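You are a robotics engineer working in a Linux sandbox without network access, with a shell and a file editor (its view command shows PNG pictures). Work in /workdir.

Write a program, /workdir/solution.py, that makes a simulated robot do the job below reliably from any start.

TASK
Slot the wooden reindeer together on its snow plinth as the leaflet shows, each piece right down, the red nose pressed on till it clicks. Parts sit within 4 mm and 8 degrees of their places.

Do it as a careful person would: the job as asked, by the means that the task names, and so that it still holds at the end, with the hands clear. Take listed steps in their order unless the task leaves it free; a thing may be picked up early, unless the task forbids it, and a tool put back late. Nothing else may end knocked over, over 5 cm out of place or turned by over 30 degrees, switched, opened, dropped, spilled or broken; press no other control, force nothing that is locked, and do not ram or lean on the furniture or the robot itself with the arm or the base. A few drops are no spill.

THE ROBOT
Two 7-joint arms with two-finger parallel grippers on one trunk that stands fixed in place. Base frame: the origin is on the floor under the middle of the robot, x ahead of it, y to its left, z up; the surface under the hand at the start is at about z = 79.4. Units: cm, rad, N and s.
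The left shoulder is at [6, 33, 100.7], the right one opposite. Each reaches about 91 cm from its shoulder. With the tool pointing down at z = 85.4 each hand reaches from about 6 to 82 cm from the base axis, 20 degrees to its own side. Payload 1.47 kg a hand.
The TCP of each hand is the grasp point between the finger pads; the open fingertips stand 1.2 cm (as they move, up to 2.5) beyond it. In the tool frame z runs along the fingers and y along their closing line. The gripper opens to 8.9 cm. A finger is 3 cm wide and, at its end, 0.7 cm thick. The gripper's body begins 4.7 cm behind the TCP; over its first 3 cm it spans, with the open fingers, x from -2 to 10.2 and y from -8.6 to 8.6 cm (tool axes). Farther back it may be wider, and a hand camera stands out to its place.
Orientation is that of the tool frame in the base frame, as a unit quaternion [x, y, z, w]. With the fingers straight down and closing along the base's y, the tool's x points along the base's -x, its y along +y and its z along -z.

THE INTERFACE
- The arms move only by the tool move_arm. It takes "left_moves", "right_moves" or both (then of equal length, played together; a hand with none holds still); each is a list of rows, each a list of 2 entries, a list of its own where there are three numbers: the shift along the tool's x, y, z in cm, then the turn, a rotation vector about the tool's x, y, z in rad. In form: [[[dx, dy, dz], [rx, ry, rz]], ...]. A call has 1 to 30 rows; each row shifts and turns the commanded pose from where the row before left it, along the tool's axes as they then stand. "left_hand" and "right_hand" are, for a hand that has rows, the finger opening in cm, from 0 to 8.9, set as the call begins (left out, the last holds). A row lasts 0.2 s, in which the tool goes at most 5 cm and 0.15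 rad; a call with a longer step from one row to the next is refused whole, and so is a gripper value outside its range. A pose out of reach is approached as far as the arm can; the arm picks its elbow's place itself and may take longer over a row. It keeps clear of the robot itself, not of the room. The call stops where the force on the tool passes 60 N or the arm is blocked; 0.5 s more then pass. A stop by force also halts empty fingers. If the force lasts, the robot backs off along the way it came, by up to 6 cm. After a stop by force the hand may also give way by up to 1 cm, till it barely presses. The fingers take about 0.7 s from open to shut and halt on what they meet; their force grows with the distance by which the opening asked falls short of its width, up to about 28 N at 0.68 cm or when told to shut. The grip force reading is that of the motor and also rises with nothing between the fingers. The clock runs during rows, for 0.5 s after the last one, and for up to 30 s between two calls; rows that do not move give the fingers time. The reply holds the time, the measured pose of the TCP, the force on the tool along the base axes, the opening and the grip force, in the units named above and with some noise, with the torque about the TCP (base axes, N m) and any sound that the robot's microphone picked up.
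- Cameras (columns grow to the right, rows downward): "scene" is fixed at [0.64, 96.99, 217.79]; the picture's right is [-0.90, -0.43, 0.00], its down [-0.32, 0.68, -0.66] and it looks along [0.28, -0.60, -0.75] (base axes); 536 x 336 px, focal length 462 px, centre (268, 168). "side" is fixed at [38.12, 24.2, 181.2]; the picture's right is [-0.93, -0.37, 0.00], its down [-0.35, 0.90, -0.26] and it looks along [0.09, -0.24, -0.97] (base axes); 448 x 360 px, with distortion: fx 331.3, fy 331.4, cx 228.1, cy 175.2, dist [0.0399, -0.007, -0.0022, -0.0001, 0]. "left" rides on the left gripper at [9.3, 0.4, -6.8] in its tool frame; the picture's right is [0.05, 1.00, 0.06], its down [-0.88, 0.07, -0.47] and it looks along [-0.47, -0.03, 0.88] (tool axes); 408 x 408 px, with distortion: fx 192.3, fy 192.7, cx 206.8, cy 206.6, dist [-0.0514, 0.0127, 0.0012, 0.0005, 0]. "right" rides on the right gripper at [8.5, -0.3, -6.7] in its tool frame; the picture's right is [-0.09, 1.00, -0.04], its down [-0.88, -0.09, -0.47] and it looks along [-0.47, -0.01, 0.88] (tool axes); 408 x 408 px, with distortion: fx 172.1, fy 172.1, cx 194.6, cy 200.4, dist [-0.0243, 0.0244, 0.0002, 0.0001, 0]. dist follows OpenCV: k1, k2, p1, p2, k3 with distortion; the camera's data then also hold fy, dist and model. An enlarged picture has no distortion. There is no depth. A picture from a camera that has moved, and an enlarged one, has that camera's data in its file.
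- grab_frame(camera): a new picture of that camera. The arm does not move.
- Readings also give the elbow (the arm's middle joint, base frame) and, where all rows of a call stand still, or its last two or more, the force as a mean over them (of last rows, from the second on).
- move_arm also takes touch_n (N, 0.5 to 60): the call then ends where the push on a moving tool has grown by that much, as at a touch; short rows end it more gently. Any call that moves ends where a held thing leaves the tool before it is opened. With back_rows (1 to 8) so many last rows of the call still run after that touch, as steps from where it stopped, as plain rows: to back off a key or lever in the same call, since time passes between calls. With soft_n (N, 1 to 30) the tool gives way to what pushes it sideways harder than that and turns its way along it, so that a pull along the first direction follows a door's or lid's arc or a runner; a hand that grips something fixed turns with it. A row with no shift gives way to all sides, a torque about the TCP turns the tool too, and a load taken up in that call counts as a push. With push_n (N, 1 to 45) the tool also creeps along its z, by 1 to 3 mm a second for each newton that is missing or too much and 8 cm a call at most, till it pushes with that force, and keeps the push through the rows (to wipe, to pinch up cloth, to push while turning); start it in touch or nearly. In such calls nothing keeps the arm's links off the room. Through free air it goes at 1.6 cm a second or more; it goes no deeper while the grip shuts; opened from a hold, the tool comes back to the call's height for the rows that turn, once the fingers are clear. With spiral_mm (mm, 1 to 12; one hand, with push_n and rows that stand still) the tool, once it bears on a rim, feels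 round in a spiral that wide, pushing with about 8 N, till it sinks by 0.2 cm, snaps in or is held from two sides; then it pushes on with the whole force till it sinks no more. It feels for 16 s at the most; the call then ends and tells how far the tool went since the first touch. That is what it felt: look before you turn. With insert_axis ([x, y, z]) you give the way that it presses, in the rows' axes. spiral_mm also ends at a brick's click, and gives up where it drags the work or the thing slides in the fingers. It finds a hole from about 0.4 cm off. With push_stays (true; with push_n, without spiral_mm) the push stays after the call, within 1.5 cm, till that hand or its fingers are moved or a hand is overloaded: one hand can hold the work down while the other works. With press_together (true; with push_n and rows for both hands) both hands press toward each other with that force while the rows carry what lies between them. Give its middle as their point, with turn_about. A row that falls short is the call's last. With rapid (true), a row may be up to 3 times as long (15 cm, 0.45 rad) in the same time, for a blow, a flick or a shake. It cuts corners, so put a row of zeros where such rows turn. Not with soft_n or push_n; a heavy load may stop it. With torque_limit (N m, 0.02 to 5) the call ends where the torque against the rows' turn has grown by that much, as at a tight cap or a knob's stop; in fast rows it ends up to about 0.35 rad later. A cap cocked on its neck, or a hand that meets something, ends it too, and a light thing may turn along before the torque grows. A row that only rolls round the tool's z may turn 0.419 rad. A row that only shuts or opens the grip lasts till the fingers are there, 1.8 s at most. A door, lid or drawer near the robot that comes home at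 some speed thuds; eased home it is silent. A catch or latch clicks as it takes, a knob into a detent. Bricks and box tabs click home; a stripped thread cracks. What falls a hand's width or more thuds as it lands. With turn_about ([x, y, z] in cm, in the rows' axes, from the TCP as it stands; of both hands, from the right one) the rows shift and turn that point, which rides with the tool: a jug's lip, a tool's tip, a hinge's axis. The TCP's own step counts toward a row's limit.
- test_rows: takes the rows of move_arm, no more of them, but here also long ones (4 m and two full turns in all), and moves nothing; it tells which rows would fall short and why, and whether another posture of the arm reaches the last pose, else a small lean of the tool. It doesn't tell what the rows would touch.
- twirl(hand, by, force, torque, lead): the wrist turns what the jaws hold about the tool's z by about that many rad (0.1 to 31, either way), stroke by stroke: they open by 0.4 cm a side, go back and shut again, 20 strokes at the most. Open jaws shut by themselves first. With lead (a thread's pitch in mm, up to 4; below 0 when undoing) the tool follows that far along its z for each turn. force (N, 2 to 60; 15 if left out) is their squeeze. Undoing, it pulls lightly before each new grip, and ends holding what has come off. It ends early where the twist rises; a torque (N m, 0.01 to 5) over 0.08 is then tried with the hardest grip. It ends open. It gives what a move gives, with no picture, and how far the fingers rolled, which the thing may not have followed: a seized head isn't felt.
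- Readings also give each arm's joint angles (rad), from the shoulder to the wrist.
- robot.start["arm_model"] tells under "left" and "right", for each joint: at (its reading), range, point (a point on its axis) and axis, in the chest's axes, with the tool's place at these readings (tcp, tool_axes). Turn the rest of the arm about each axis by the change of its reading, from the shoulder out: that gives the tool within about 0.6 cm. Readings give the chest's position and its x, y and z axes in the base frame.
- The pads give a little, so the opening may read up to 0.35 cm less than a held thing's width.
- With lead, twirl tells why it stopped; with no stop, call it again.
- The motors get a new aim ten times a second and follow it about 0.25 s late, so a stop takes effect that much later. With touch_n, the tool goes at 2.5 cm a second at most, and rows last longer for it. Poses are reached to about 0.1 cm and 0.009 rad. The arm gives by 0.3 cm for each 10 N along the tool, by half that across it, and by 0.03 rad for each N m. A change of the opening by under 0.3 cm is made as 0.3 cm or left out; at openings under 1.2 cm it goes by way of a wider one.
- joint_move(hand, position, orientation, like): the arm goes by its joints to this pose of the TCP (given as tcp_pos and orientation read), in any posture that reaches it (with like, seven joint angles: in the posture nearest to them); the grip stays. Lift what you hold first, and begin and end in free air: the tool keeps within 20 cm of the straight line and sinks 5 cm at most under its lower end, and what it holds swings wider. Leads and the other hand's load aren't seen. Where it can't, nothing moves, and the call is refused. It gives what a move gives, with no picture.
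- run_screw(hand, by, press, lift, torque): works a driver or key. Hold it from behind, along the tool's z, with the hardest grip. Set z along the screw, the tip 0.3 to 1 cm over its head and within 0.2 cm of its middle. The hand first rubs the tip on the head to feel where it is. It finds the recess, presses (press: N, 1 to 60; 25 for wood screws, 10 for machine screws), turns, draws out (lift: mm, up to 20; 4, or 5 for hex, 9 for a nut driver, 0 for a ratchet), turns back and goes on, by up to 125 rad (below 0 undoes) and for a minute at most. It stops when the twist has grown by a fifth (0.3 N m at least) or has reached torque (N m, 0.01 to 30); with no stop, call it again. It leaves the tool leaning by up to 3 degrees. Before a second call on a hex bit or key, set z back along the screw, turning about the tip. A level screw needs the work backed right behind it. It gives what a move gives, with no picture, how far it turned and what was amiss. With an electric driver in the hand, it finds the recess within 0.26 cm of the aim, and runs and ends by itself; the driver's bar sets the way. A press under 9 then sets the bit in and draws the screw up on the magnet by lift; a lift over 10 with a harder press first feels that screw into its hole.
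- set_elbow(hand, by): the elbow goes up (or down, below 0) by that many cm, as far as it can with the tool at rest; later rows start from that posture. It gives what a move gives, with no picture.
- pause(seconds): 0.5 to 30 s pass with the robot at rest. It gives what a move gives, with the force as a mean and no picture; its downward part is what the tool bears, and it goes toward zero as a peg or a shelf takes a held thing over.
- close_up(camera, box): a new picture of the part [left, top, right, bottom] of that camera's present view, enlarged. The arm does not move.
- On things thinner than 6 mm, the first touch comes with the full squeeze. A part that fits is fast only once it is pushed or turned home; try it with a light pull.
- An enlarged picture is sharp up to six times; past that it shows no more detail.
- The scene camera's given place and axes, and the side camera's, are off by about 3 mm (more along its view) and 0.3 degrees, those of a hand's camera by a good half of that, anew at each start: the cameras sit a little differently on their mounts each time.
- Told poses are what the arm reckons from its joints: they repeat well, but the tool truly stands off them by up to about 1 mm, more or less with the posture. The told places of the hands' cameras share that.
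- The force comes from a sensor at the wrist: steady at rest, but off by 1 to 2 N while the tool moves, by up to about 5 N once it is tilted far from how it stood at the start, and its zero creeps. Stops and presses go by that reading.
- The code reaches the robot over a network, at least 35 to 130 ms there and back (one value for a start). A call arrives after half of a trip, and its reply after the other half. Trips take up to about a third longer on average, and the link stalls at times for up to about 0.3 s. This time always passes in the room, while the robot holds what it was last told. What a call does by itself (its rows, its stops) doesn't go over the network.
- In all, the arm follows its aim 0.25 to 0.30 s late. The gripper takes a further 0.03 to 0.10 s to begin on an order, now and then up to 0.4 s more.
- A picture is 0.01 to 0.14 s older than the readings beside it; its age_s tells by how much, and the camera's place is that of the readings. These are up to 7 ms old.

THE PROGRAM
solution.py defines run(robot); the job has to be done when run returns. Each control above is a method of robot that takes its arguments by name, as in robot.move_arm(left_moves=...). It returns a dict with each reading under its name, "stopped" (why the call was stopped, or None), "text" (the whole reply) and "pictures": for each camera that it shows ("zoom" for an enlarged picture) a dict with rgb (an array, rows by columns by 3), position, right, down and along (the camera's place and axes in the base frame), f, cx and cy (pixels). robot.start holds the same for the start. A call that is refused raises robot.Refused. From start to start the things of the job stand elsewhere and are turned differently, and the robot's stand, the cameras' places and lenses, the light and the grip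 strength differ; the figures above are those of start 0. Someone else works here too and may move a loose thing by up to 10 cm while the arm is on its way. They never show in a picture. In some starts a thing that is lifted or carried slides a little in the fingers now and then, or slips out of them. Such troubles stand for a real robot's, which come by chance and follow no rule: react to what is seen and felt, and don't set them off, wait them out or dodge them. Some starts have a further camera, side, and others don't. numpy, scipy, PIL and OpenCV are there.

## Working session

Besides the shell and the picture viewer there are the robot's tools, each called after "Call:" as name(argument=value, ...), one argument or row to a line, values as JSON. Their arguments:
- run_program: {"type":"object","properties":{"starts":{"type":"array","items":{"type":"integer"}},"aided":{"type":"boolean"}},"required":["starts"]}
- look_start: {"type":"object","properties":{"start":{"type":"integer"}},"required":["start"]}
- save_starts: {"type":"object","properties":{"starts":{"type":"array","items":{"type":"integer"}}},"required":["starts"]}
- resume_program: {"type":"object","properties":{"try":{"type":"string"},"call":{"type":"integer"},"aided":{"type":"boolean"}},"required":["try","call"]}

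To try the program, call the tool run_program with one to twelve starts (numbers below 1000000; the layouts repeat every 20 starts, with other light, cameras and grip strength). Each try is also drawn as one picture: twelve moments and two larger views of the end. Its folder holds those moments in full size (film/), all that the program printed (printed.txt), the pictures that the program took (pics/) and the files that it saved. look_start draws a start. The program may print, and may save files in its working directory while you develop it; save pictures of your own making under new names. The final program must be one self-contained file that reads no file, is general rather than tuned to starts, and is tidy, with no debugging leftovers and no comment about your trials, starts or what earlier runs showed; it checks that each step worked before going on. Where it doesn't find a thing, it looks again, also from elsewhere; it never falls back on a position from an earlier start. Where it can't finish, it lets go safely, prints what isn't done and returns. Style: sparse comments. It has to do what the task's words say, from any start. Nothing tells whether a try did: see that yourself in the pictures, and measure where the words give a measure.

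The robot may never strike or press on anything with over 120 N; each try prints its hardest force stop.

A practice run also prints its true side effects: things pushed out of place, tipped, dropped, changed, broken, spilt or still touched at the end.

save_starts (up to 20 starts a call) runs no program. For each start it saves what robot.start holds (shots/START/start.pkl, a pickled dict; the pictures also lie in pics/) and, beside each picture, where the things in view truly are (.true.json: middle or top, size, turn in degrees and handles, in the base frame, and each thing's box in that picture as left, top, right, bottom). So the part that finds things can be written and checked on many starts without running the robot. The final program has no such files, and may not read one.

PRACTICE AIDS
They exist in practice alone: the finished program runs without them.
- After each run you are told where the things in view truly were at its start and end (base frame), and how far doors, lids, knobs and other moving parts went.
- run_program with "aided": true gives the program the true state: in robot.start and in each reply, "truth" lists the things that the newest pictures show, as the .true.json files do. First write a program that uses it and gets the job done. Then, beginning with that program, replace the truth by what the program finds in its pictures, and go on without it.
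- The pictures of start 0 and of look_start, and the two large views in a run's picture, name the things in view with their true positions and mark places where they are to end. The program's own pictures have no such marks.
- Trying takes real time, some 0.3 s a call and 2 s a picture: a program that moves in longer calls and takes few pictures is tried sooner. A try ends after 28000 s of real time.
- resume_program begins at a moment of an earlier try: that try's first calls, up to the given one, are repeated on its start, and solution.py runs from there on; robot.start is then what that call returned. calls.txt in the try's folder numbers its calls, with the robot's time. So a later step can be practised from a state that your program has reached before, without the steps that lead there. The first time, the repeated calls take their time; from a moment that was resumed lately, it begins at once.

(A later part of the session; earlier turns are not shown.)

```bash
        yield [T for score, T in scan.standing() if score > 0.3], [0.5, 0.5, 0.1, 0.03, 0.01, 0.1]
        for poses in (scan.lying, scan.leaning) if fallen else ():
            yield [T for score, T in poses() if score > 0.2], [0.7, 0.7, 0.7, 0.2, 0.2, 0.2]

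    def identify(self, pictures, zone, fallen):
        """Looks in the pictures for each part whose place is not known."""
        evidence = [Evidence(picture, self.board) for picture in pictures]
        absent = set()
        for part in self.parts:
            if part.T is not None or part.kind in absent:
                continue
            best = (0.64, None)
            for poses, spread in self.guesses(part, evidence, zone, fallen):
                for part.T in poses:
                    traces = fit(pictures, [part], self.things(), [pose_knob([part], spread, pose(part.middle))],
                                 (spread[0], 0.45, 0.3, 0.15, 0.08))
                    shown = sorted(agreement([trace]) for trace in traces)
                    merit = agreement(traces, least=len(part.plate.points))
                    if len(shown) > 1 and shown[-2] > 0.5 and merit > best[0]:
                        best = (merit, part.T)
                if best[0] > 0.8:
                    break
            part.T = best[1]
            if part.T is None:
                absent.add(part.kind)
            else: note('found' if not fallen else 'FOUND', part.kind, best[0], apply(inverse(self.board.T), part.middle), 'y', self.board.T[:3, :3].T @ part.T[:3, 1], 'z', self.board.T[:3, :3].T @ part.T[:3, 2], off(part))  #D

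    def lose(self, part):
        if part.T is not None:
            self.last_seen[part.kind], part.T = part.middle, None

    def search(self, kind):
        """Looks for a loose part of this kind, first where it was last seen, then all over the board."""
        zones = [MIDDLE_ZONE, *ZONES]
        if kind in self.last_seen:
            u, v = apply(inverse(self.board.T), self.last_seen[kind])[:2] / self.stretch[0]
            zones = [(u - 12, u + 12, v - 12, min(v + 12, 14))] + sorted(zones, key=lambda z: abs(z[0] + z[1] - 2 * u))
        missing = [part for part in self.parts if part.kind == kind and part.T is None]
        for zone in zones:
            arm = self.left if self.board.at([np.mean(zone[:2]), np.mean(zone[2:]), 0])[1] > 0 else self.right
            pictures = self.photograph(arm, zone)
            for part in self.loose:
                if part.T is not None and not self.confirm(part, pictures):
                    self.lose(part)
            self.identify(pictures, zone, fallen=True)
            note('search', kind, np.array(zone), shot('search', pictures, self.loose))  #D
            if any(part.T is not None for part in missing):
                return
        raise Trouble('the %s was not found' % kind)

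''')
sub('n_scout',"STANDING = [0.5, 0.5, 0.1, 0.01, 0.01, 0.1]\n\n\n","")
sub('e_model',"        self.corners = self.surface = self.centre","        self.points = self.corners = self.surface = self.centre",
"""    finger = [(1.55, w, w + 0.7, 0, 4.0), (0.95, w, w + 1.25, 0.9, 4.0), (1.6, w, w + 1.7, 3.9, 7.5),
              (1.0, w, w + 2.9, 4.7, 7.5), (1.0, w, w + 4.1, 5.6, 8.0), (1.0, w, min(w + 5.4, 8.6), 6.5, 9.5)]
    for half, inner, outer, start, end in finger:
        boxes += [((-half, inner, tip - end), (half, outer, tip - start)),
                  ((-half, -outer, tip - end), (half, -inner, tip - start))]
""","""    finger = [(1.35, 0.7, 0, 4.0), (1.55, 0.7, 0.2, 4.0), (0.95, 1.25, 0.9, 4.0), (1.6, 1.7, 3.9, 7.5),
              (1.0, 2.9, 4.7, 7.5), (1.0, 4.1, 5.6, 8.0), (1.0, min(5.4, 8.6 - w), 6.5, 9.5)]
    for half, thick, start, end in finger:
        boxes += [((-half, w, tip - end), (half, w + thick, tip - start)),
                  ((-half, -w - thick, tip - end), (half, -w, tip - start))]
""")
sub('b_arm',"        self.other, self.busy = None, False\n","        self.other, self.busy, self.clicks = None, False, 0\n",
"        heard(self, control","        self.clicks += bool(re.search('heard:.*(snap|click)', reply['text']))\n        heard(self, control")
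sub('a_head',"from collections","import re\nfrom collections")
sub('m_bench',"        self.holders, self.built, self.held = [], [], {}\n","        self.holders, self.built, self.held, self.last_seen = [], [], {}, {}\n",
"""        if min(self.gap(arm, p, [arm.other.q]) for p in [*np.linspace(q, arm.q, 5)[:4], final]) < 1:
""","""        gaps = [self.gap(arm, p, [arm.other.q]) for p in [arm.q, *arm.chain.postures(first, last, 4), final]]
        if min(gaps) < min(1.0, gaps[0] - 1):
""",
"""        \"\"\"A straight move that keeps track of the load.\"\"\"
        reply = arm.move(*goals, **options)
""","""        \"\"\"A straight move that keeps track of the load, and is gentler with one.\"\"\"
        reply = arm.move(*goals, step=min(step, 2.5) if arm in self.held else step, **options)
""","    def go(self, arm, *goals, **options):","    def go(self, arm, *goals, step=4.0, **options):")
sub('b_arm',"    def spheres(self, q):","""    def postures(self, start, goal, count):
        found = (self.posture(between(start, goal, share))[0] for share in np.linspace(0, 1, count + 1)[1:])
        return [q for q in found if q is not None]

    def spheres(self, q):""")
sub('dev.py',"def down(","""NAMES={'legs':'pair of legs','rib':'reindeer rib','saddle':'red saddle','tail':'white tail','ears':'pair of ears','antlers':'pair of antlers','body':'reindeer body','nose':'red nose','plinth':'snow plinth'}
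def off(part):
    c = [t for t in NOW['truth'] or [] if t['name'] == NAMES[part.kind]]
    if not c: return ''
    c = min(c, key=lambda t: np.linalg.norm(part.middle - t['centre']))
    return ('true', part.middle - c['centre'], c['tilt'])
def down(""")
E
cat > src/o_hand.py <<'E'
# ---------------------------------------------------------------- taking parts up

Plan = namedtuple('Plan', 'arm grasp goal')


class Handler(Scout):
    def plan(self, part, goals):
        """The arm and grasp that suit both the part's place and one of the poses that goals(grasp) offers."""
        others, own = self.obstacles([part]), part.cloud()
        efforts, best = {}, (np.inf, None)
        t0, tried = time.time(), np.zeros(4, int)  #D

        def effort(arm, T, lift, grain):
            key = (arm, grain, *np.round(T[:3, 3] / grain), *np.round(T[:3, :3].ravel() * 12 / grain))
            if key not in efforts:
                q, efforts[key] = arm.chain.posture(T)
                if q is not None:
                    efforts[key] += arm.chain.posture(shifted(T, UP * lift))[1] if self.arm_clear(arm, q) else np.inf
            return efforts[key] / 2

        for grasp in grasps_of(part):
            if grasp.cost > best[0] - 0.05:
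                break
            tried[0] += 1  #D
            pick = part.T @ grasp.hand
            if self.above_floor(pick, grasp.width) < 0.03 or hand_clearance(pick, grasp.wide, own) < 0.12:
                continue
            free = room(pick, grasp.wide, way_in(pick), others)
            tried[1] += 1; tried[2] += free > 0.18  #D
            for index, goal in enumerate(goals(grasp) if free > 0.18 else ()):
                put = goal @ grasp.hand
                cost = grasp.cost + 1.5 * max(0, 0.6 - free) + 0.15 * apart(pick, put)[1] + 0.5 * (1 + put[2, 2])
                arms = [(arm, cost + 0.03 * max(0, 10 - arm.out * pick[1, 3])) for arm in self.arms if put[2, 2] < 0.1]
                arms = [(arm, cost) for arm, cost in arms if cost < best[0]
                        and cost + effort(arm, pick, 14, 4.0) < best[0] - effort(arm, put, 8, 4.0)]
                if not arms or self.above_floor(put, grasp.width) < 0.03:
                    continue
                spare = min(room(put, grasp.loose, way, others) for way in (UP, -put[:3, 2]))
                tried[3] += 1  #D
                for arm, cost in arms if spare > 0.12 else ():
                    cost += 1.5 * max(0, 0.45 - spare)
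                    if cost + effort(arm, pick, 14, 4.0) + effort(arm, put, 8, 4.0) < best[0] - 0.03:
                        cost += effort(arm, pick, 14, 0.01) + effort(arm, put, 8, 0.01)
                        if cost < best[0]:
                            best = (cost, Plan(arm, grasp, index))
                            info = (free, spare, 'pick', pick[:3, 0], pick[:3, 2], 'put', put[:3, 0], put[:3, 2])  #D
        if best[1]: note('plan', part.kind, best[1].arm.side, best[1].grasp.by, best[0], best[1].grasp.cost, best[1].grasp.width, 'tip', apply(best[1].grasp.hand, [0, 0, 2.5]), *info, tried, time.time() - t0)  #D
        else: note('NO PLAN', part.kind, tried, time.time() - t0)  #D
        return best[1]

    def above_floor(self, T, opening):
        points = apply(T, hand_points(opening))
        return (points[:, 2] - self.floor(points)).min()

    def pick(self, arm, part, grasp):
        """Takes the part, if it is still where it was seen."""
        hand = part.T @ grasp.hand
        way = way_in(hand)
        over = np.clip(part.outline()[:, 2].max() - hand_lowest(hand, grasp.wide), 0, 5) + 2.5
        if not self.travel(arm, shifted(hand, way * over), grasp.wide, rest=2):
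            raise Trouble('the %s hand did not get to the %s' % (arm.side, part.kind))
        if not self.confirm(part, [arm.look(part.outline(), 1.0)]):
            raise Slipped('the %s has been moved' % part.kind)
        self.settle(part)
        hand = part.T @ grasp.hand
        if grasp.by == 'edges':
            # feel for what the part lies on; the fingertips reach farther as they close
            sink = (fingertip(grasp.width) - fingertip(grasp.wide)) * -hand[2, 2]
            arm.move(shifted(hand, way * 1.5), shifted(hand, -way * (sink + 0.45)), step=0.25, touch_n=3)
            arm.move(shifted(arm.T, way * (sink + 0.06)))
        else:
            arm.move(shifted(hand, way * (over - 1.5)), hand, step=0.5, touch_n=4)
        if (arm.T[:3, 3] - hand[:3, 3]) @ way < 0.35:
            arm.grip(0.0)
        note('grip', arm.width, grasp.width, arm.force, arm.T[:3, 3] - hand[:3, 3])  #D
        if abs(arm.width - grasp.width) > (0.3 if grasp.by == 'faces' else 0.55):
            arm.grip(grasp.wide)
            arm.move(shifted(arm.T, way * over), step=1.5)
            raise Slipped('the fingers missed the %s' % part.kind)
        place = inverse(arm.T) @ part.T if grasp.by == 'edges' else inverse(grasp.hand)
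        self.held[arm] = (part, place)
        self.go(arm, shifted(arm.T, UP * 2.5), step=0.7)

    def release(self, arm, grasp):
        """Opens a little and draws the fingers back."""
        self.held.pop(arm, None)
        arm.grip(grasp.loose)
        arm.move(shifted(arm.T, -5 * arm.T[:3, 2]), step=1.2, rest=2)


E
cat > src/p_build.py <<'E'
# ---------------------------------------------------------------- building

class Builder(Handler):
    def supports(self, step):
        kind = 'legs' if step.kind == 'body' else 'body'
        return [self.plinth] if step.kind == 'legs' else [part for part in self.built if part.kind == kind]

    def seat(self, step):
        """Where a step's part belongs, going by the latest sight of what bears it."""
        supports = self.supports(step)
        if step.kind != 'body':
            return pose(supports[0].at([step.x, 0, step.z]), supports[0].T[:3, :3] @ rot(UP * np.pi / 2))
        front, back = (legs.at([0, 0, step.z + 3]) for legs in supports)
        ahead = unit((front - back) * [1, 1, 0])
        up = sum(legs.T[:3, 2] for legs in supports)
        up = unit(up - ahead * (up @ ahead))
        return pose((front + back) / 2 - up * 3 * self.stretch[1], pointing(up, ahead))

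    def seats(self, step, grasp):
        """The ways round in which a part fits. On the snout the fingers have to close across the body."""
        first = np.arctan2(-grasp.hand[1, 1], grasp.hand[0, 1]) if step.kind == 'nose' else 0.0
        seat = self.seat(step)
        return [seat @ pose(R=rot(UP * (first + turn))) for turn in (0.0, np.pi)[:1 + (step.kind != 'body')]]

    def misfit(self, step, part):
        """How far a part is from its seat: sideways, upward, and the angle."""
        seat = self.seat(step)
        x, y, z = apply(inverse(seat), part.at(UP * step.entry / 2)) - UP * step.entry / 2 * self.stretch[1]
        if step.kind == 'nose':
            return np.hypot(x, y), z, 0.0
        return np.hypot(x, y), z, min(apart(T, part.T)[1] for T in self.seats(step, None))

    def joint(self, step):
        """Points round the place where a step's part meets its support."""
        long = 7.5 if step.kind == 'body' else 3.2
        corners = np.meshgrid([-long, long], [-2, 2], [step.entry - 2, step.entry + 5])
        return apply(self.seat(step), np.stack(corners, -1).reshape(-1, 3))

    def fit_supports(self, step, pictures):
        """Follows the reindeer, which slides easily, and then the pieces that bear this step's part."""
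        supports, whole = self.supports(step), [self.plinth] + self.built
        cameras = [place_knob(pictures[0], 0.04), place_knob(pictures[1], 0.15)]
        fit(pictures, supports, self.things(), [pose_knob(whole, [0.3, 0.3, 0.1, 0, 0, 0.02])] + cameras,
            (0.6, 0.4, 0.25))
        knobs = [pose_knob([s], [0.1, 0.1, 0.05] + [0 if s is self.plinth else 0.015] * 2 + [0.01]) for s in supports]
        return fit(pictures, supports, self.things(), knobs + cameras, (0.25, 0.12, 0.07))

    def fit_piece(self, part, pictures, frame, spread, nudges):
        """Fits a part, starting again from nudged poses while the pictures disagree. Returns the agreement."""
        before, best = part.T, (0.0, part.T)
        for shift, turn in [(np.zeros(3), np.zeros(3))] + nudges:
            moved = pose(frame[:3, 3] + shift, rot(turn) @ frame[:3, :3])
            part.T = moved @ inverse(frame) @ before
            traces = fit(pictures, [part], self.things(), [pose_knob([part], spread, moved)],
                         (0.6, 0.4, 0.25, 0.12, 0.07))
            merit = agreement(traces, least=35)
            if merit > best[0] + 0.05:
                best = (merit, part.T)
                info = (shift, turn, [(t.count, round(float(agreement([t])), 2)) for t in traces])  #D
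            if merit > 0.8:
                break
        part.T = best[1] if best[0] > 0.6 else before
        note('  piece', part.kind, best[0], six(before, part.T), *(info if best[0] else ()), off(part))  #D
        return best[0]

    def measure(self, arm, step, part, grasp=None):
        """Fits the part, in the grasp or on its own, and its support to both hands' pictures. True if they agree."""
        pictures = [hand.look(self.joint(step), 1.5) for hand in (arm, arm.other)]
        olds = [s.T for s in self.supports(step)]  #D
        traces = self.fit_supports(step, pictures)
        none = np.zeros(3)
        if part.kind == 'nose':
            frame, spread = pose(part.middle), [0.3, 0.3, 0.3, 0, 0, 0]
            nudges = [(-0.6 * UP, none)]
        elif grasp is None:
            frame, spread = pose(part.middle, part.T[:3, :3]), [0.2, 0.2, 0.4, 0.04, 0.05, 0.04]
            nudges = [(UP * height, none) for height in (-0.8, 0.8, -1.6, 1.6, -2.6)]
        else:
            frame, firm = arm.T @ pose([0, 0, 1.5]), grasp.by == 'faces'
            spread = [0.4, 0.04, 0.4, 0.008, 0.1, 0.008] if firm else [0.4, 0.15, 0.4, 0.08, 0.15, 0.08]
            axes = [arm.T[:3, 1]] + [part.T[:3, 1]] * (not firm)
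            nudges = [(-UP * sag, axis * angle) for angle in (0, 0.2, -0.2, 0.45, -0.45, 0.75, -0.75)
                      for axis in axes for sag in (0, 0.7, 1.4)[:1 + 2 * firm] if angle or sag]
        merit = self.fit_piece(part, pictures, frame, spread, nudges)
        note('measure', shot('measure', pictures, [part] + self.supports(step)), [(t.count, round(float(agreement([t])), 2)) for t in traces], [six(o, s.T) for o, s in zip(olds, self.supports(step))], pictures[1].offset)  #D
        if grasp is not None:
            self.held[arm] = (part, inverse(arm.T) @ part.T)
        return merit > 0.6 and agreement(traces) > 0.6

    def insert(self, step, part, plan, watching):
        """Carries the part over its seat, lines it up by sight and lowers it by feel."""
        arm, grasp = plan.arm, plan.grasp
        entry = step.entry * self.stretch[1]

        def hand(height):
            return self.seats(step, grasp)[plan.goal] @ pose(UP * height) @ inverse(self.held[arm][1])

        if not self.travel(arm, hand(entry + (3.0 if grasp.by == 'edges' else 2.0)), rest=2):
            raise Trouble('the %s hand did not get to the place of the %s' % (arm.side, step.name))
        if watching is None or apart(arm.other.T, watching)[0] > 1:
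            self.watch(arm.other, self.joint(step), [arm.q])
        for attempt in range(4):
            for _ in range(4):
                if not self.measure(arm, step, part, grasp):
                    raise Trouble('the %s and its place were not both seen' % step.name)
                distance, angle = apart(arm.T, hand(entry + 0.7))
                self.go(arm, hand(entry + 0.7), step=1.0, turn=0.06, rest=2)
                if distance < 0.25 and angle < 0.03:
                    break
            if step.kind == 'nose':
                self.go(arm, hand(0.3), step=0.15, touch_n=2.5)
            else:
                for force in (5, 12):
                    self.go(arm, hand(-0.6), step=0.25, touch_n=force)
                    if not 0.2 < self.misfit(step, part)[1] < entry - 0.7:
                        break
            note('down', np.array(self.misfit(step, part)))  #D
            if self.misfit(step, part)[1] < max(0.45, entry - 0.9):
                return
            self.go(arm, shifted(arm.T, UP * 1.5), step=0.6, rest=2)
        raise Trouble('the %s did not go in' % step.name)

    def fingertips_on(self, point, arms, lean=0.0, others=()):
        """An arm and a pose that set shut fingertips on a point of the reindeer from above."""
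        points = self.obstacles()
        points, best = points[points[:, 2] > point[2] + 0.3], (np.inf, None, None)
        for arm in arms:
            for turn in np.arange(4) * np.pi / 2:
                for tilt in (0.0, 0.2, 0.4):
                    axes = self.plinth.T[:3, :3]
                    R = axes @ rot([tilt, lean, 0]) @ pointing(-UP, heading(turn))
                    T = pose(point - fingertip(0) * R[:, 2], R)
                    q, cost = arm.chain.posture(T)
                    cost += arm.chain.posture(shifted(T, 6 * UP))[1] + 2 * tilt + 0.3 * (arm is not arms[0])
                    cost += 0.5 * abs(np.cos(turn)) + 0.1 * apart(arm.T, T)[1]
                    if cost < best[0] and room(T, 0.0, UP, points) > 0.1 and not (others and self.gap(arm, q, others) < 0):
                        best = (cost, arm, T)
        if best[1] is None:
            raise Trouble('no hand can press there')
        return best[1:]

    def touch_down(self, arm, T):
        if not self.travel(arm, shifted(T, 2 * UP), 0.0, rest=2):
            raise Trouble('the %s hand did not get to where it was to press' % arm.side)
        arm.move(shifted(T, -0.4 * UP), step=0.2, touch_n=2.5)

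    def press(self, step, part, arm):
        """Pushes a piece right down with shut fingertips."""
        rim = part.plate.points
        arm, T = self.fingertips_on(part.at(UP * rim[np.abs(rim[:, 0]) < PAD, 1].max()), [arm, arm.other])
        self.touch_down(arm, T)
        arm.move(shifted(arm.T, -UP * (self.misfit(step, part)[1] + 0.9)), step=0.2, touch_n=20)
        arm.move(shifted(arm.T, 5 * UP), step=1.5)
        part.T = shifted(part.T, -UP * self.misfit(step, part)[1] / 2)
        self.watch(arm.other, self.joint(step), [arm.q])
        return arm

    def click_nose(self, arm, part, grasp):
        """Presses the nose home while the other hand holds the rump down against the leverage."""
        helper, clicks = arm.other, self.clicks_before
        rump = self.supports(STEPS[-1])[0].at([-LEG_X, 0, BACK_HIGH])
        for forces in ((6, 10, 15, 20), (10, 20, 30, 42))[arm.T[2, 2] > -0.98:]:
            if arm in self.held and forces[-1] > 20:
                self.release(arm, grasp)
                arm, helper = self.right, self.left
                self.park(helper)
                top = self.fingertips_on(part.middle + UP * NOSE_RADIUS * self.stretch[1], [arm])[1]
                self.travel(arm, shifted(top, 2 * UP), 0.0)
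            arm.busy = True
            self.touch_down(*self.fingertips_on(rump, [helper], -0.2, [arm.q]))
            helper.busy = True
            for force in forces:
                helper.play([STILL] * 4, push_n=max(12, force), push_stays=True)
                if arm not in self.held and force == forces[0]:
                    arm.move(shifted(top, -0.4 * UP), step=0.2, touch_n=3)
                arm.play([STILL] * 5, push_n=force)
                note('nose', force, arm.force, helper.force, arm.T[:3, 3], helper.T[:3, 3])  #D
                if self.clicks > clicks:
                    break
            arm.play([STILL] * 4, push_n=1)
            if self.clicks > clicks or arm not in self.held:
                self.release(arm, grasp._replace(loose=0.0) if arm not in self.held else grasp)
            helper.move(shifted(helper.T, 4 * UP), step=0.6)
            arm.busy = helper.busy = False
            if self.clicks > clicks:
                return arm
        raise Trouble('the nose did not click')

    @property
    def clicks(self):
        return self.left.clicks + self.right.clicks

    def choose(self, step):
        """A loose part for this step and a plan for it."""
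        if any(part.kind == step.kind and part.T is None for part in self.loose):
            self.search(step.kind)
        parts = [part for part in self.loose if part.kind == step.kind and part.T is not None]
        for part in sorted(parts, key=lambda part: np.linalg.norm(part.middle - self.plinth.middle)):
            self.settle(part)
            plan = self.plan(part, lambda grasp: self.seats(step, grasp))
            if plan is not None:
                return part, plan
        raise Trouble('no grasp was found for the %s' % step.name)

    def attempt(self, step):
        """One go at a step. True once its part is seen to sit right."""
        part, plan = self.choose(step)
        arm, grasp = plan.arm, plan.grasp
        pick, put = (T @ grasp.hand for T in (part.T, self.seats(step, grasp)[plan.goal]))
        route = [arm.chain.posture(T)[0] for T in (pick, put)]
        route += arm.chain.postures(raised(pick, put[2, 3] + 8), shifted(put, 8 * UP), 4)
        try:
            self.watch(arm.other, self.joint(step), route)
            watching = arm.other.T
        except Trouble:
            watching = None
        self.clicks_before = self.clicks
        try:
            self.pick(arm, part, grasp)
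            arm.busy = True
            self.insert(step, part, plan, watching)
        except Slipped:
            note('SLIPPED', sys.exc_info()[1], apply(inverse(self.board.T), part.middle))  #D
            self.lose(part)
            return False
        finally:
            arm.busy = False
        self.built.append(part)
        if step.kind == 'nose':
            arm = self.click_nose(arm, part, grasp)
            self.watch(arm.other, self.joint(step), [arm.q])
        else:
            self.release(arm, grasp)
        for presses in range(3):
            if not self.measure(arm, step, part):
                break
            aside, up, angle = self.misfit(step, part)
            note('SEATED', step.name, aside, up, np.degrees(angle))  #D
            if aside < 0.3 and up < 0.2 and angle < 0.08:
                return True
            arm = self.press(step, part, arm)
        raise Trouble('the %s does not sit right' % step.name)


def run(robot):
    builder = Builder(robot)
    builder.survey()
    for step in STEPS:
        if not any(builder.attempt(step) for _ in range(8)):
            raise Trouble('too many attempts')
    for arm in builder.arms:
        builder.park(arm)
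    print('done')
E
python3 - <<'E'
from ed import *
sub('d_shapes',"LEG_X, HOLE_Y = 5.2, 2.5","LEG_X, HOLE_Y, BACK_HIGH = 5.2, 2.5, 5.0")
sub('n_scout',"    def confirm(","""    def settle(self, part):
        \"\"\"Takes a part that is nearly upright or flat on the ground to be just so.\"\"\"
        middle, points = part.middle, part.outline()
        if np.ptp(self.floor(points)) > 0 and part.kind != 'nose':
            return
        for axis in (part.T[:3, 2], part.T[:3, 1], -part.T[:3, 1]):
            if axis[2] > np.cos(0.05):
                part.T = pose(middle, rot(np.cross(axis, UP))) @ pose(-middle) @ part.T
        low = part.outline()[:, 2].min() - self.floor(middle[None])[0]
        if abs(low) < 0.3:
            part.T = shifted(part.T, -low * UP)

    def confirm(""")
sub('e_model',"        self.points = self.corners = self.surface = self.centre + NOSE_RADIUS * self.ways\n","        self.points = self.corners = self.surface = np.maximum(self.centre + NOSE_RADIUS * self.ways, [-9, -9, 0])\n")
sub('m_bench',"    def park(self, arm):","""    def arm_clear(self, arm, q):
        \"\"\"Whether the forearm and the wrist keep off the board, the leaflet and the parts.\"\"\"
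        middles = arm.chain.spheres(q)[0][:8]
        return middles[:, 2].min() > self.level + 9 and cdist(middles, self.obstacles()[::5]).min() > 7.5

    def park(self, arm):""")
sub('a_head',"from scipy.spatial.transform","from scipy.spatial.distance import cdist\nfrom scipy.spatial.transform")
sub('p_build',"[arm.T[2, 2] > -0.98:]","[int(arm.T[2, 2] > -0.98):]")
E
./mk.sh; cat > t4.py <<'E'
from lib import *
def off(p): return ''
class FakeRobot:
    def __init__(s,n): s.start=start(n)
def rebuild(run,k,n):
    d,P=load(run);F,pics,th,tg=scene(d,P,k)
    b=Builder(FakeRobot(n));b.stretch[:]=F['stretch']
    F0=d['fits'][0];b.board.T=F0['things'][0][1];b.plinth.T=th[0].T
    b.holders=[Thing('holder',t.plate,b.stretch,t.T) for t in th if t.kind=='holder']
    for t in th[10:]:
        p=next(p for p in b.parts if p.kind==t.kind and p.T is None);p.T=t.T
    return b,pics
if __name__=='__main__':
    b,pics=rebuild('008_start3',12,3)
    legs=sorted([p for p in b.parts if p.kind=='legs'],key=lambda p:p.T[1,3]);b.built=legs+[b.parts[0]]
    b.choose(STEPS[3])
    rng=np.random.default_rng(0)
    for step in STEPS[4:]:
        part=next(p for p in b.loose if p.kind==step.kind)
        for yaw in (0,1.6,3.1,4.7):
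            part.T=b.board.T@pose([-10,-13,.3*b.stretch[0]],rot(UP*yaw)@rot([np.pi/2,0,0]))@pose([0,0,-2.5])
            b.plan(part,lambda g:b.seats(step,g))
        part.T=b.seat(step);b.built.append(part)
E
python3 t4.py | sed -E 's/([0-9]\.[0-9]{2})[0-9]+/\1/g; s/ +/ /g'
```

```text
plan nose right ball 0.94 0.54 1.89 tip [-0.9 0. 0.17] 0.51 1.08 pick [1. 0. 0.] [ 0. 0. -1.] put [0.12 0.99 0.00] [ 0.00 0. -1. ] [208 8 4 2] 0.16
NO PLAN rib [1316 4 4 0] 0.38
NO PLAN rib [1316 0 0 0] 0.25
NO PLAN rib [1316 2 2 1] 0.33
NO PLAN rib [1316 2 2 2] 0.35
NO PLAN rib [1316 4 4 0] 0.39
NO PLAN rib [1316 0 0 0] 0.25
plan rib left edges 3.77 2.61 4.26 tip [ 0.29 -0.33 4.67] 0.40 0.47 pick [1. 0.00 0.00] [ 0.00 0.00 -1. ] put [ 0.16 -0.02 0.98] [-0.12 -0.99 -0.00] [1316 2 2 1] 0.32
NO PLAN rib [1316 2 2 2] 0.35
NO PLAN saddle [1384 8 8 0] 0.51
NO PLAN saddle [1384 2 2 2] 0.38
NO PLAN saddle [1384 4 4 2] 0.44
NO PLAN saddle [1384 6 6 6] 0.52
plan tail left edges 3.05 2.08 2.33 tip [ 0. 0.70 -1.11] 0.32 1.27 pick [ 0.72 -0.09 0.68] [ 0.68 -0.08 -0.72] put [ 0.09 0.67 -0.73] [-0.08 -0.72 -0.68] [594 12 8 2] 0.38
NO PLAN tail [634 0 0 0] 0.14
plan tail left edges 3.56 2.29 2.55 tip [ 0.51 -0.20 4.19] 0.32 1.27 pick [0.98 0.18 0.00] [ 0.00 0.00 -1. ] put [ 0.33 -0.04 0.94] [-0.12 -0.99 -0.00] [634 2 2 1] 0.20
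NO PLAN tail [634 0 0 0] 0.13
plan ears right edges 3.36 1.93 2.73 tip [ 0. 0.69 -1.12] 0.32 1.07 pick [ 0.72 -0.09 0.68] [ 0.68 -0.08 -0.72] put [-0.08 -0.67 -0.73] [ 0.09 0.72 -0.68] [656 5 4 3] 0.35
plan ears left edges 3.61 2.17 1.35 tip [ 3.31 -0.20 2.68 ] 0.24 0.51 pick [-0.81 0.58 -0.00] [ 0.00 0.00 -1. ] put [-0.85 0.11 -0.50] [-0.12 -0.99 -0.00] [656 27 14 2] 0.56
NO PLAN ears [656 0 0 0] 0.15
plan ears left edges 3.68 2.30 1.33 tip [-1.74 0.70 1.78] 0.25 0.46 pick [-0.68 -0.27 0.67] [-0.62 -0.25 -0.73] put [ 0.71 0.59 -0.36] [ 0.49 -0.80 -0.33] [656 37 35 5] 1.10
plan antlers left edges 3.38 2.67 1.83 tip [3.97 0.70 7.51] 0.68 2.0 pick [0.72 0.03 0.68] [ 0.68 0.03 -0.72] put [-0.03 0.69 -0.72] [-0.20 -0.71 -0.67] [1564 89 85 28] 2.01
plan antlers left edges 3.68 2.38 3.90 tip [ 4.58 -0.30 6.99] 0.36 0.50 pick [-0.90 0.43 -0.00] [ 0.00 0.00 -1. ] put [-0.93 0.12 -0.34] [-0.12 -0.99 -0.00] [1608 37 10 2] 0.95
plan antlers left edges 3.39 2.32 4.90 tip [ 3.23 -0.42 6.9 ] 0.42 2.0 pick [ 0.98 -0.16 0.00] [ 0.00 0.00 -1. ] put [-0.00 -0. 1. ] [-0.12 -0.99 -0.00] [1572 245 179 3] 4.61
plan antlers left edges 3.52 2.38 3.90 tip [-3.32 0.63 5.65] 0.33 1.63 pick [-0.34 -0.64 0.67] [-0.31 -0.60 -0.73] put [ 0.33 0.64 -0.68] [ 0.14 -0.75 -0.64 ] [1600 170 169 9] 3.23src/o_hand.py:35: RuntimeWarning: invalid value encountered in scalar subtract
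  and cost + effort(arm, pick, 14, 4.0) < best[0] - effort(arm, put, 8, 4.0)]
```

```bash
cd /workdir && ls && wc -l src/* && cat mk.sh && cat src/a_head.py src/c_pic.py src/b_arm.py
```

```text
__pycache__
base.py
dev.py
ed.py
ex.py
lib.py
mk.sh
mont.py
n.sh
pics
rect.py
runs
sh.py
shots
solution.py
src
start0
t0.py
t1.py
t2.py
t3.py
t4.py
tab.py
tk.py
util.py
v
   80 src/a_head.py
  171 src/b_arm.py
   44 src/c_pic.py
   33 src/d_shapes.py
  249 src/e_model.py
   45 src/f_plinth.py
  168 src/g_fit.py
  162 src/h_search.py
  113 src/k_grasp.py
  205 src/m_bench.py
  139 src/n_scout.py
   90 src/o_hand.py
  253 src/p_build.py
 1752 total
#!/bin/bash
# ./mk.sh final -> tidy file; ./mk.sh [extra files] -> with debug lines
cd /workdir
if [ "$1" = final ]; then cat src/a_head.py src/c_pic.py src/b_arm.py $(ls src/[d-z]_*.py) | grep -v '#D$' > solution.py
else cat src/a_head.py src/c_pic.py src/b_arm.py $(ls src/[d-z]_*.py) dev.py "$@" > solution.py; fi
python3 -m py_compile solution.py
"""Slots the wooden reindeer together on its plinth, in the leaflet's order."""
import re
from collections import namedtuple

import cv2
import numpy as np
from scipy.ndimage import gaussian_filter1d
from scipy.spatial.distance import cdist
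from scipy.spatial.transform import Rotation

UP = np.array([0.0, 0.0, 1.0])
OPEN = 8.9
STILL = [[0.0, 0.0, 0.0], [0.0, 0.0, 0.0]]


class Trouble(Exception):
    """A step could not be done."""


class Slipped(Trouble):
    """A part is not where it was thought to be."""


# ---------------------------------------------------------------- poses

def unit(v):
    v = np.asarray(v, float)
    return v / np.maximum(np.linalg.norm(v, axis=-1, keepdims=True), 1e-12)


def rot(vector):
    return cv2.Rodrigues(np.asarray(vector, float))[0]


def rotvec(R):
    return Rotation.from_matrix(R[:3, :3]).as_rotvec()


def pose(p=(0, 0, 0), R=None):
    T = np.eye(4)
    T[:3, 3] = p
    if R is not None:
        T[:3, :3] = R
    return T


def inverse(T):
    return pose(-T[:3, :3].T @ T[:3, 3], T[:3, :3].T)


def apply(T, points):
    return np.asarray(points, float) @ T[:3, :3].T + T[:3, 3]


def shifted(T, by):
    return pose(T[:3, 3] + by, T[:3, :3])


def raised(T, height):
    return shifted(T, UP * max(0.0, height - T[2, 3]))


def between(A, B, share):
    return pose(A[:3, 3] + share * (B[:3, 3] - A[:3, 3]), A[:3, :3] @ rot(share * rotvec(inverse(A) @ B)))


def apart(A, B):
    return np.linalg.norm(A[:3, 3] - B[:3, 3]), np.linalg.norm(rotvec(inverse(A) @ B))


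def pointing(z, x_hint):
    z = unit(z)
    x = unit(x_hint - z * (x_hint @ z))
    return np.column_stack([x, np.cross(z, x), z])


def heading(angle):
    return np.array([np.cos(angle), np.sin(angle), 0.0])


# ---------------------------------------------------------------- pictures

def camera_pose(data):
    return pose(data['position'], pointing(np.array(data['along']), np.array(data['right'])))


class Picture:
    """An undistorted picture and where it was taken from."""

    def __init__(self, data, arm=None):
        self.f, self.centre = data['f'], np.array([data['cx'], data['cy']]) - 0.5
        self.rgb = np.ascontiguousarray(data['rgb'], np.uint8)
        if data.get('dist') is not None:
            K = np.array([[self.f, 0, self.centre[0]], [0, self.f, self.centre[1]], [0, 0, 1]])
            lens = K.copy()
            lens[1, 1] = data.get('fy', self.f)
            self.rgb = cv2.undistort(self.rgb, lens, np.array(data['dist'], float), None, K)
        self.size = np.array(self.rgb.shape[1::-1])
        self.smooth = cv2.GaussianBlur(self.rgb.astype(np.float32), (0, 0), 0.6)
        self.told, self.offset = camera_pose(data), np.zeros(3)
        self.arm = arm
        self.hands = [(a.T.copy(), a.width) for a in (arm, arm.other)] if arm else []

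    @property
    def T(self):
        return shifted(self.told @ self.arm.correction if self.arm else self.told, self.offset)

    def project(self, points):
        T = self.T
        seen = (points - T[:3, 3]) @ T[:3, :3]
        return seen[..., :2] / np.maximum(seen[..., 2:], 0.5) * self.f + self.centre

    def rays(self, pixels):
        pixels = (np.asarray(pixels, float) - self.centre) / self.f
        return np.concatenate([pixels, np.ones_like(pixels[..., :1])], -1) @ self.T[:3, :3].T

    def on_level(self, pixels, z):
        rays, eye = self.rays(pixels), self.T[:3, 3]
        return eye + rays * (z - eye[2]) / np.minimum(rays[..., 2:], -1e-3)

    def inside(self, pixels, border=0):
        return ((pixels >= border) & (pixels <= self.size - 1 - border)).all(-1)


# ---------------------------------------------------------------- arms

class Chain:
    """Kinematics of one arm, used to choose postures."""

    def __init__(self, start, side):
        model = start['arm_model'][side]
        self.chest = pose(start['chest position'], np.array(start['chest axes']).T)
        self.at, self.range = np.array(model['at']), np.array(model['range'])
        self.points, self.axes = np.array(model['point']), unit(model['axis'])
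        axes = np.array(model['tool_axes'])
        self.tool = pose(model['tcp'], pointing(axes[2], axes[0]))
        self.out = 1 if side == 'left' else -1
        self.shoulder = apply(self.chest, self.points[0])

    def forward(self, q):
        T, points, axes = self.chest, [], []
        for point, axis, angle in zip(self.points, self.axes, q - self.at):
            points.append(apply(T, point))
            axes.append(T[:3, :3] @ axis)
            R = rot(axis * angle)
            T = T @ pose(point - R @ point, R)
        return T @ self.tool, np.array(points), np.array(axes)

    def solve(self, goal, q, swing):
        """Joint angles near q that reach goal with the elbow swung outward by about `swing`."""
        for _ in range(40):
            T, points, axes = self.forward(q)
            error = np.r_[(goal[:3, 3] - T[:3, 3]) / 30, rotvec(goal @ inverse(T)),
                          0.3 * (-self.out * np.sin(swing) - axes[3, 2])]
            if np.abs(error).max() < 5e-4:
                return q
            J = np.zeros((7, 7))
            J[:3], J[3:6] = np.cross(axes, T[:3, 3] - points).T / 30, axes.T
            J[6, :3] = 0.3 * np.cross(axes[:3], axes[3])[:, 2]
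            step = J.T @ np.linalg.solve(J @ J.T + 2e-4 * np.eye(7), error)
            q = q + step * min(1.0, 0.4 / np.abs(step).max())
        return None

    def posture(self, goal):
        """The most comfortable posture for goal and its cost, or (None, inf)."""
        wrist = goal[:3, 3] - 25 * goal[:3, 2] - self.shoulder
        inward = -self.out * np.arctan2(wrist[1], wrist[0])
        best = (None, np.inf)
        if np.linalg.norm(wrist) > 72.5:
            return best
        for bend in ((-0.5, 1.4), (-1.9, 1.0), (1.2, 1.0))[:1 if goal[2, 2] < -0.85 else 3]:
            seed = np.array([inward - 0.9, 0.6, 1.0, 1.8, *bend, 0.0])
            seed[6] = -self.out * rotvec(inverse(self.forward(seed)[0]) @ goal)[2]
            for swing in (0.45, 0.8, 0.1):
                q = self.solve(goal, seed, swing)
                if q is None:
                    continue
                q[::2] = (q[::2] + np.pi) % (2 * np.pi) - np.pi
                margin = np.minimum(q - self.range[:, 0], self.range[:, 1] - q)
                margin[3] = min(2.9 - q[3], q[3] - 0.55)
                cost = 0.3 * abs(swing - 0.45) + 3 * (np.clip(0.5 - margin, 0, None) ** 2).sum() \
                    + max(0.0, 0.5 - abs(q[5]))
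                if margin.min() > 0.1 and cost < best[1]:
                    best = (q, cost)
                if best[1] < 0.2:
                    return best
        return best

    def postures(self, start, goal, count):
        found = (self.posture(between(start, goal, share))[0] for share in np.linspace(0, 1, count + 1)[1:])
        return [q for q in found if q is not None]

    def spheres(self, q):
        """The forearm and the hand as spheres: middles and radii."""
        T, points, _ = self.forward(q)
        wrist = T[:3, 3] - 23 * T[:3, 2]
        middles = np.vstack([np.linspace(points[3], points[4], 7), wrist,
                             apply(T, [[0, 0, -14], [0, 0, -6], [9.5, 0, -8], [0, 0, 0]])])
        return middles, np.r_[np.full(9, 5.5), 7.0, 3.5, 3.5]


class Arm:
    def __init__(self, robot, side):
        self.robot, self.side = robot, side
        self.chain = Chain(robot.start, side)
        self.out = self.chain.out
        self.other, self.busy, self.clicks = None, False, 0
        self.read(robot.start)
        self.lens = robot.start['pictures'][side]
        self.mount = inverse(self.T) @ camera_pose(self.lens)
        self.correction = np.eye(4)

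    def read(self, reply):
        key = self.side + '_'
        self.T = pose(reply[key + 'tcp_pos'], Rotation.from_quat(reply[key + 'orientation']).as_matrix())
        self.force = np.array(reply[key + 'force'], float)
        self.torque = np.array(reply[key + 'wrist_torque'], float)
        self.width = reply[key + 'gripper_width']
        self.q = np.array(reply[key + 'joint angles'], float)

    def call(self, control, **arguments):
        reply = getattr(self.robot, control)(**arguments)
        self.read(reply)
        self.other.read(reply)
        self.clicks += bool(re.search('heard:.*(snap|click)', reply['text']))
        heard(self, control, arguments, reply)  #D
        return reply

    def rows_to(self, goals, step, turn):
        rows, T = [], self.T
        for goal in goals:
            way, twist = goal[:3, 3] - T[:3, 3], rotvec(inverse(T) @ goal)
            n = max(1, int(np.ceil(max(np.linalg.norm(way) / step, np.linalg.norm(twist) / turn))))
            for i in range(n):
                R = T[:3, :3] @ rot(twist * i / n)
                rows.append([(R.T @ way / n).tolist(), (twist / n).tolist()])
            T = goal
        return rows

    def play(self, rows, opening=None, **options):
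        if opening is not None:
            options[self.side + '_hand'] = float(opening)
        for i in range(0, len(rows), 30):
            reply = self.call('move_arm', **{self.side + '_moves': rows[i:i + 30]}, **options)
            if reply['stopped']:
                break
        return reply

    def move(self, *goals, step=4.0, turn=0.13, rest=0, **options):
        return self.play(self.rows_to(goals, step, turn) + [STILL] * rest, **options)

    def grip(self, opening):
        return self.play([STILL] * 2, opening)

    def reaches(self, *goals):
        reply = self.robot.test_rows(**{self.side + '_moves': self.rows_to(goals, 100, 3.2)})
        if 'short' in reply['text']: note('test', self.side, reply['text'][:330])  #D
        return 'short' not in reply['text']

    def jump(self, goal):
        """Goes to goal by the joints, in a comfortable posture. Tells whether it got there."""
        q = self.chain.posture(goal)[0]
        if q is None:
            return False
        try:
            self.call('joint_move', hand=self.side, position=goal[:3, 3].tolist(), like=q.tolist(),
                      orientation=Rotation.from_matrix(goal[:3, :3]).as_quat().tolist())
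        except self.robot.Refused:
            note('refused', sys.exc_info()[1])  #D
            return False
        return apart(self.T, goal)[0] < 1.0

    @property
    def eye(self):
        return self.T @ self.mount @ self.correction

    def look(self, points=None, margin=0.0):
        """A picture from this hand's camera, enlarged to the given points."""
        if points is None:
            data = self.robot.grab_frame(camera=self.side)['pictures'][self.side]
        else:
            seen = apply(inverse(self.eye), points)
            depth = np.maximum(seen[:, 2:], 1.0)
            pixels = seen[:, :2] / depth * self.lens['f'] + [self.lens['cx'], self.lens['cy']]
            size = np.array(self.lens['rgb'].shape[1::-1])
            low, high = np.clip(pixels.min(0), 0, size), np.clip(pixels.max(0), 0, size)
            half = (high - low).max() / 2 + margin * self.lens['f'] / depth.mean()
            half = np.clip(half, size.min() / 12, size.min() / 2 - 2)
            middle = np.clip((low + high) / 2, half, size - half)
            box = [int(round(v)) for v in (*(middle - half), *(middle + half))]
            data = self.robot.close_up(camera=self.side, box=box)['pictures']['zoom']
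        return keep(Picture(data, self))  #D
        return Picture(data, self)
```

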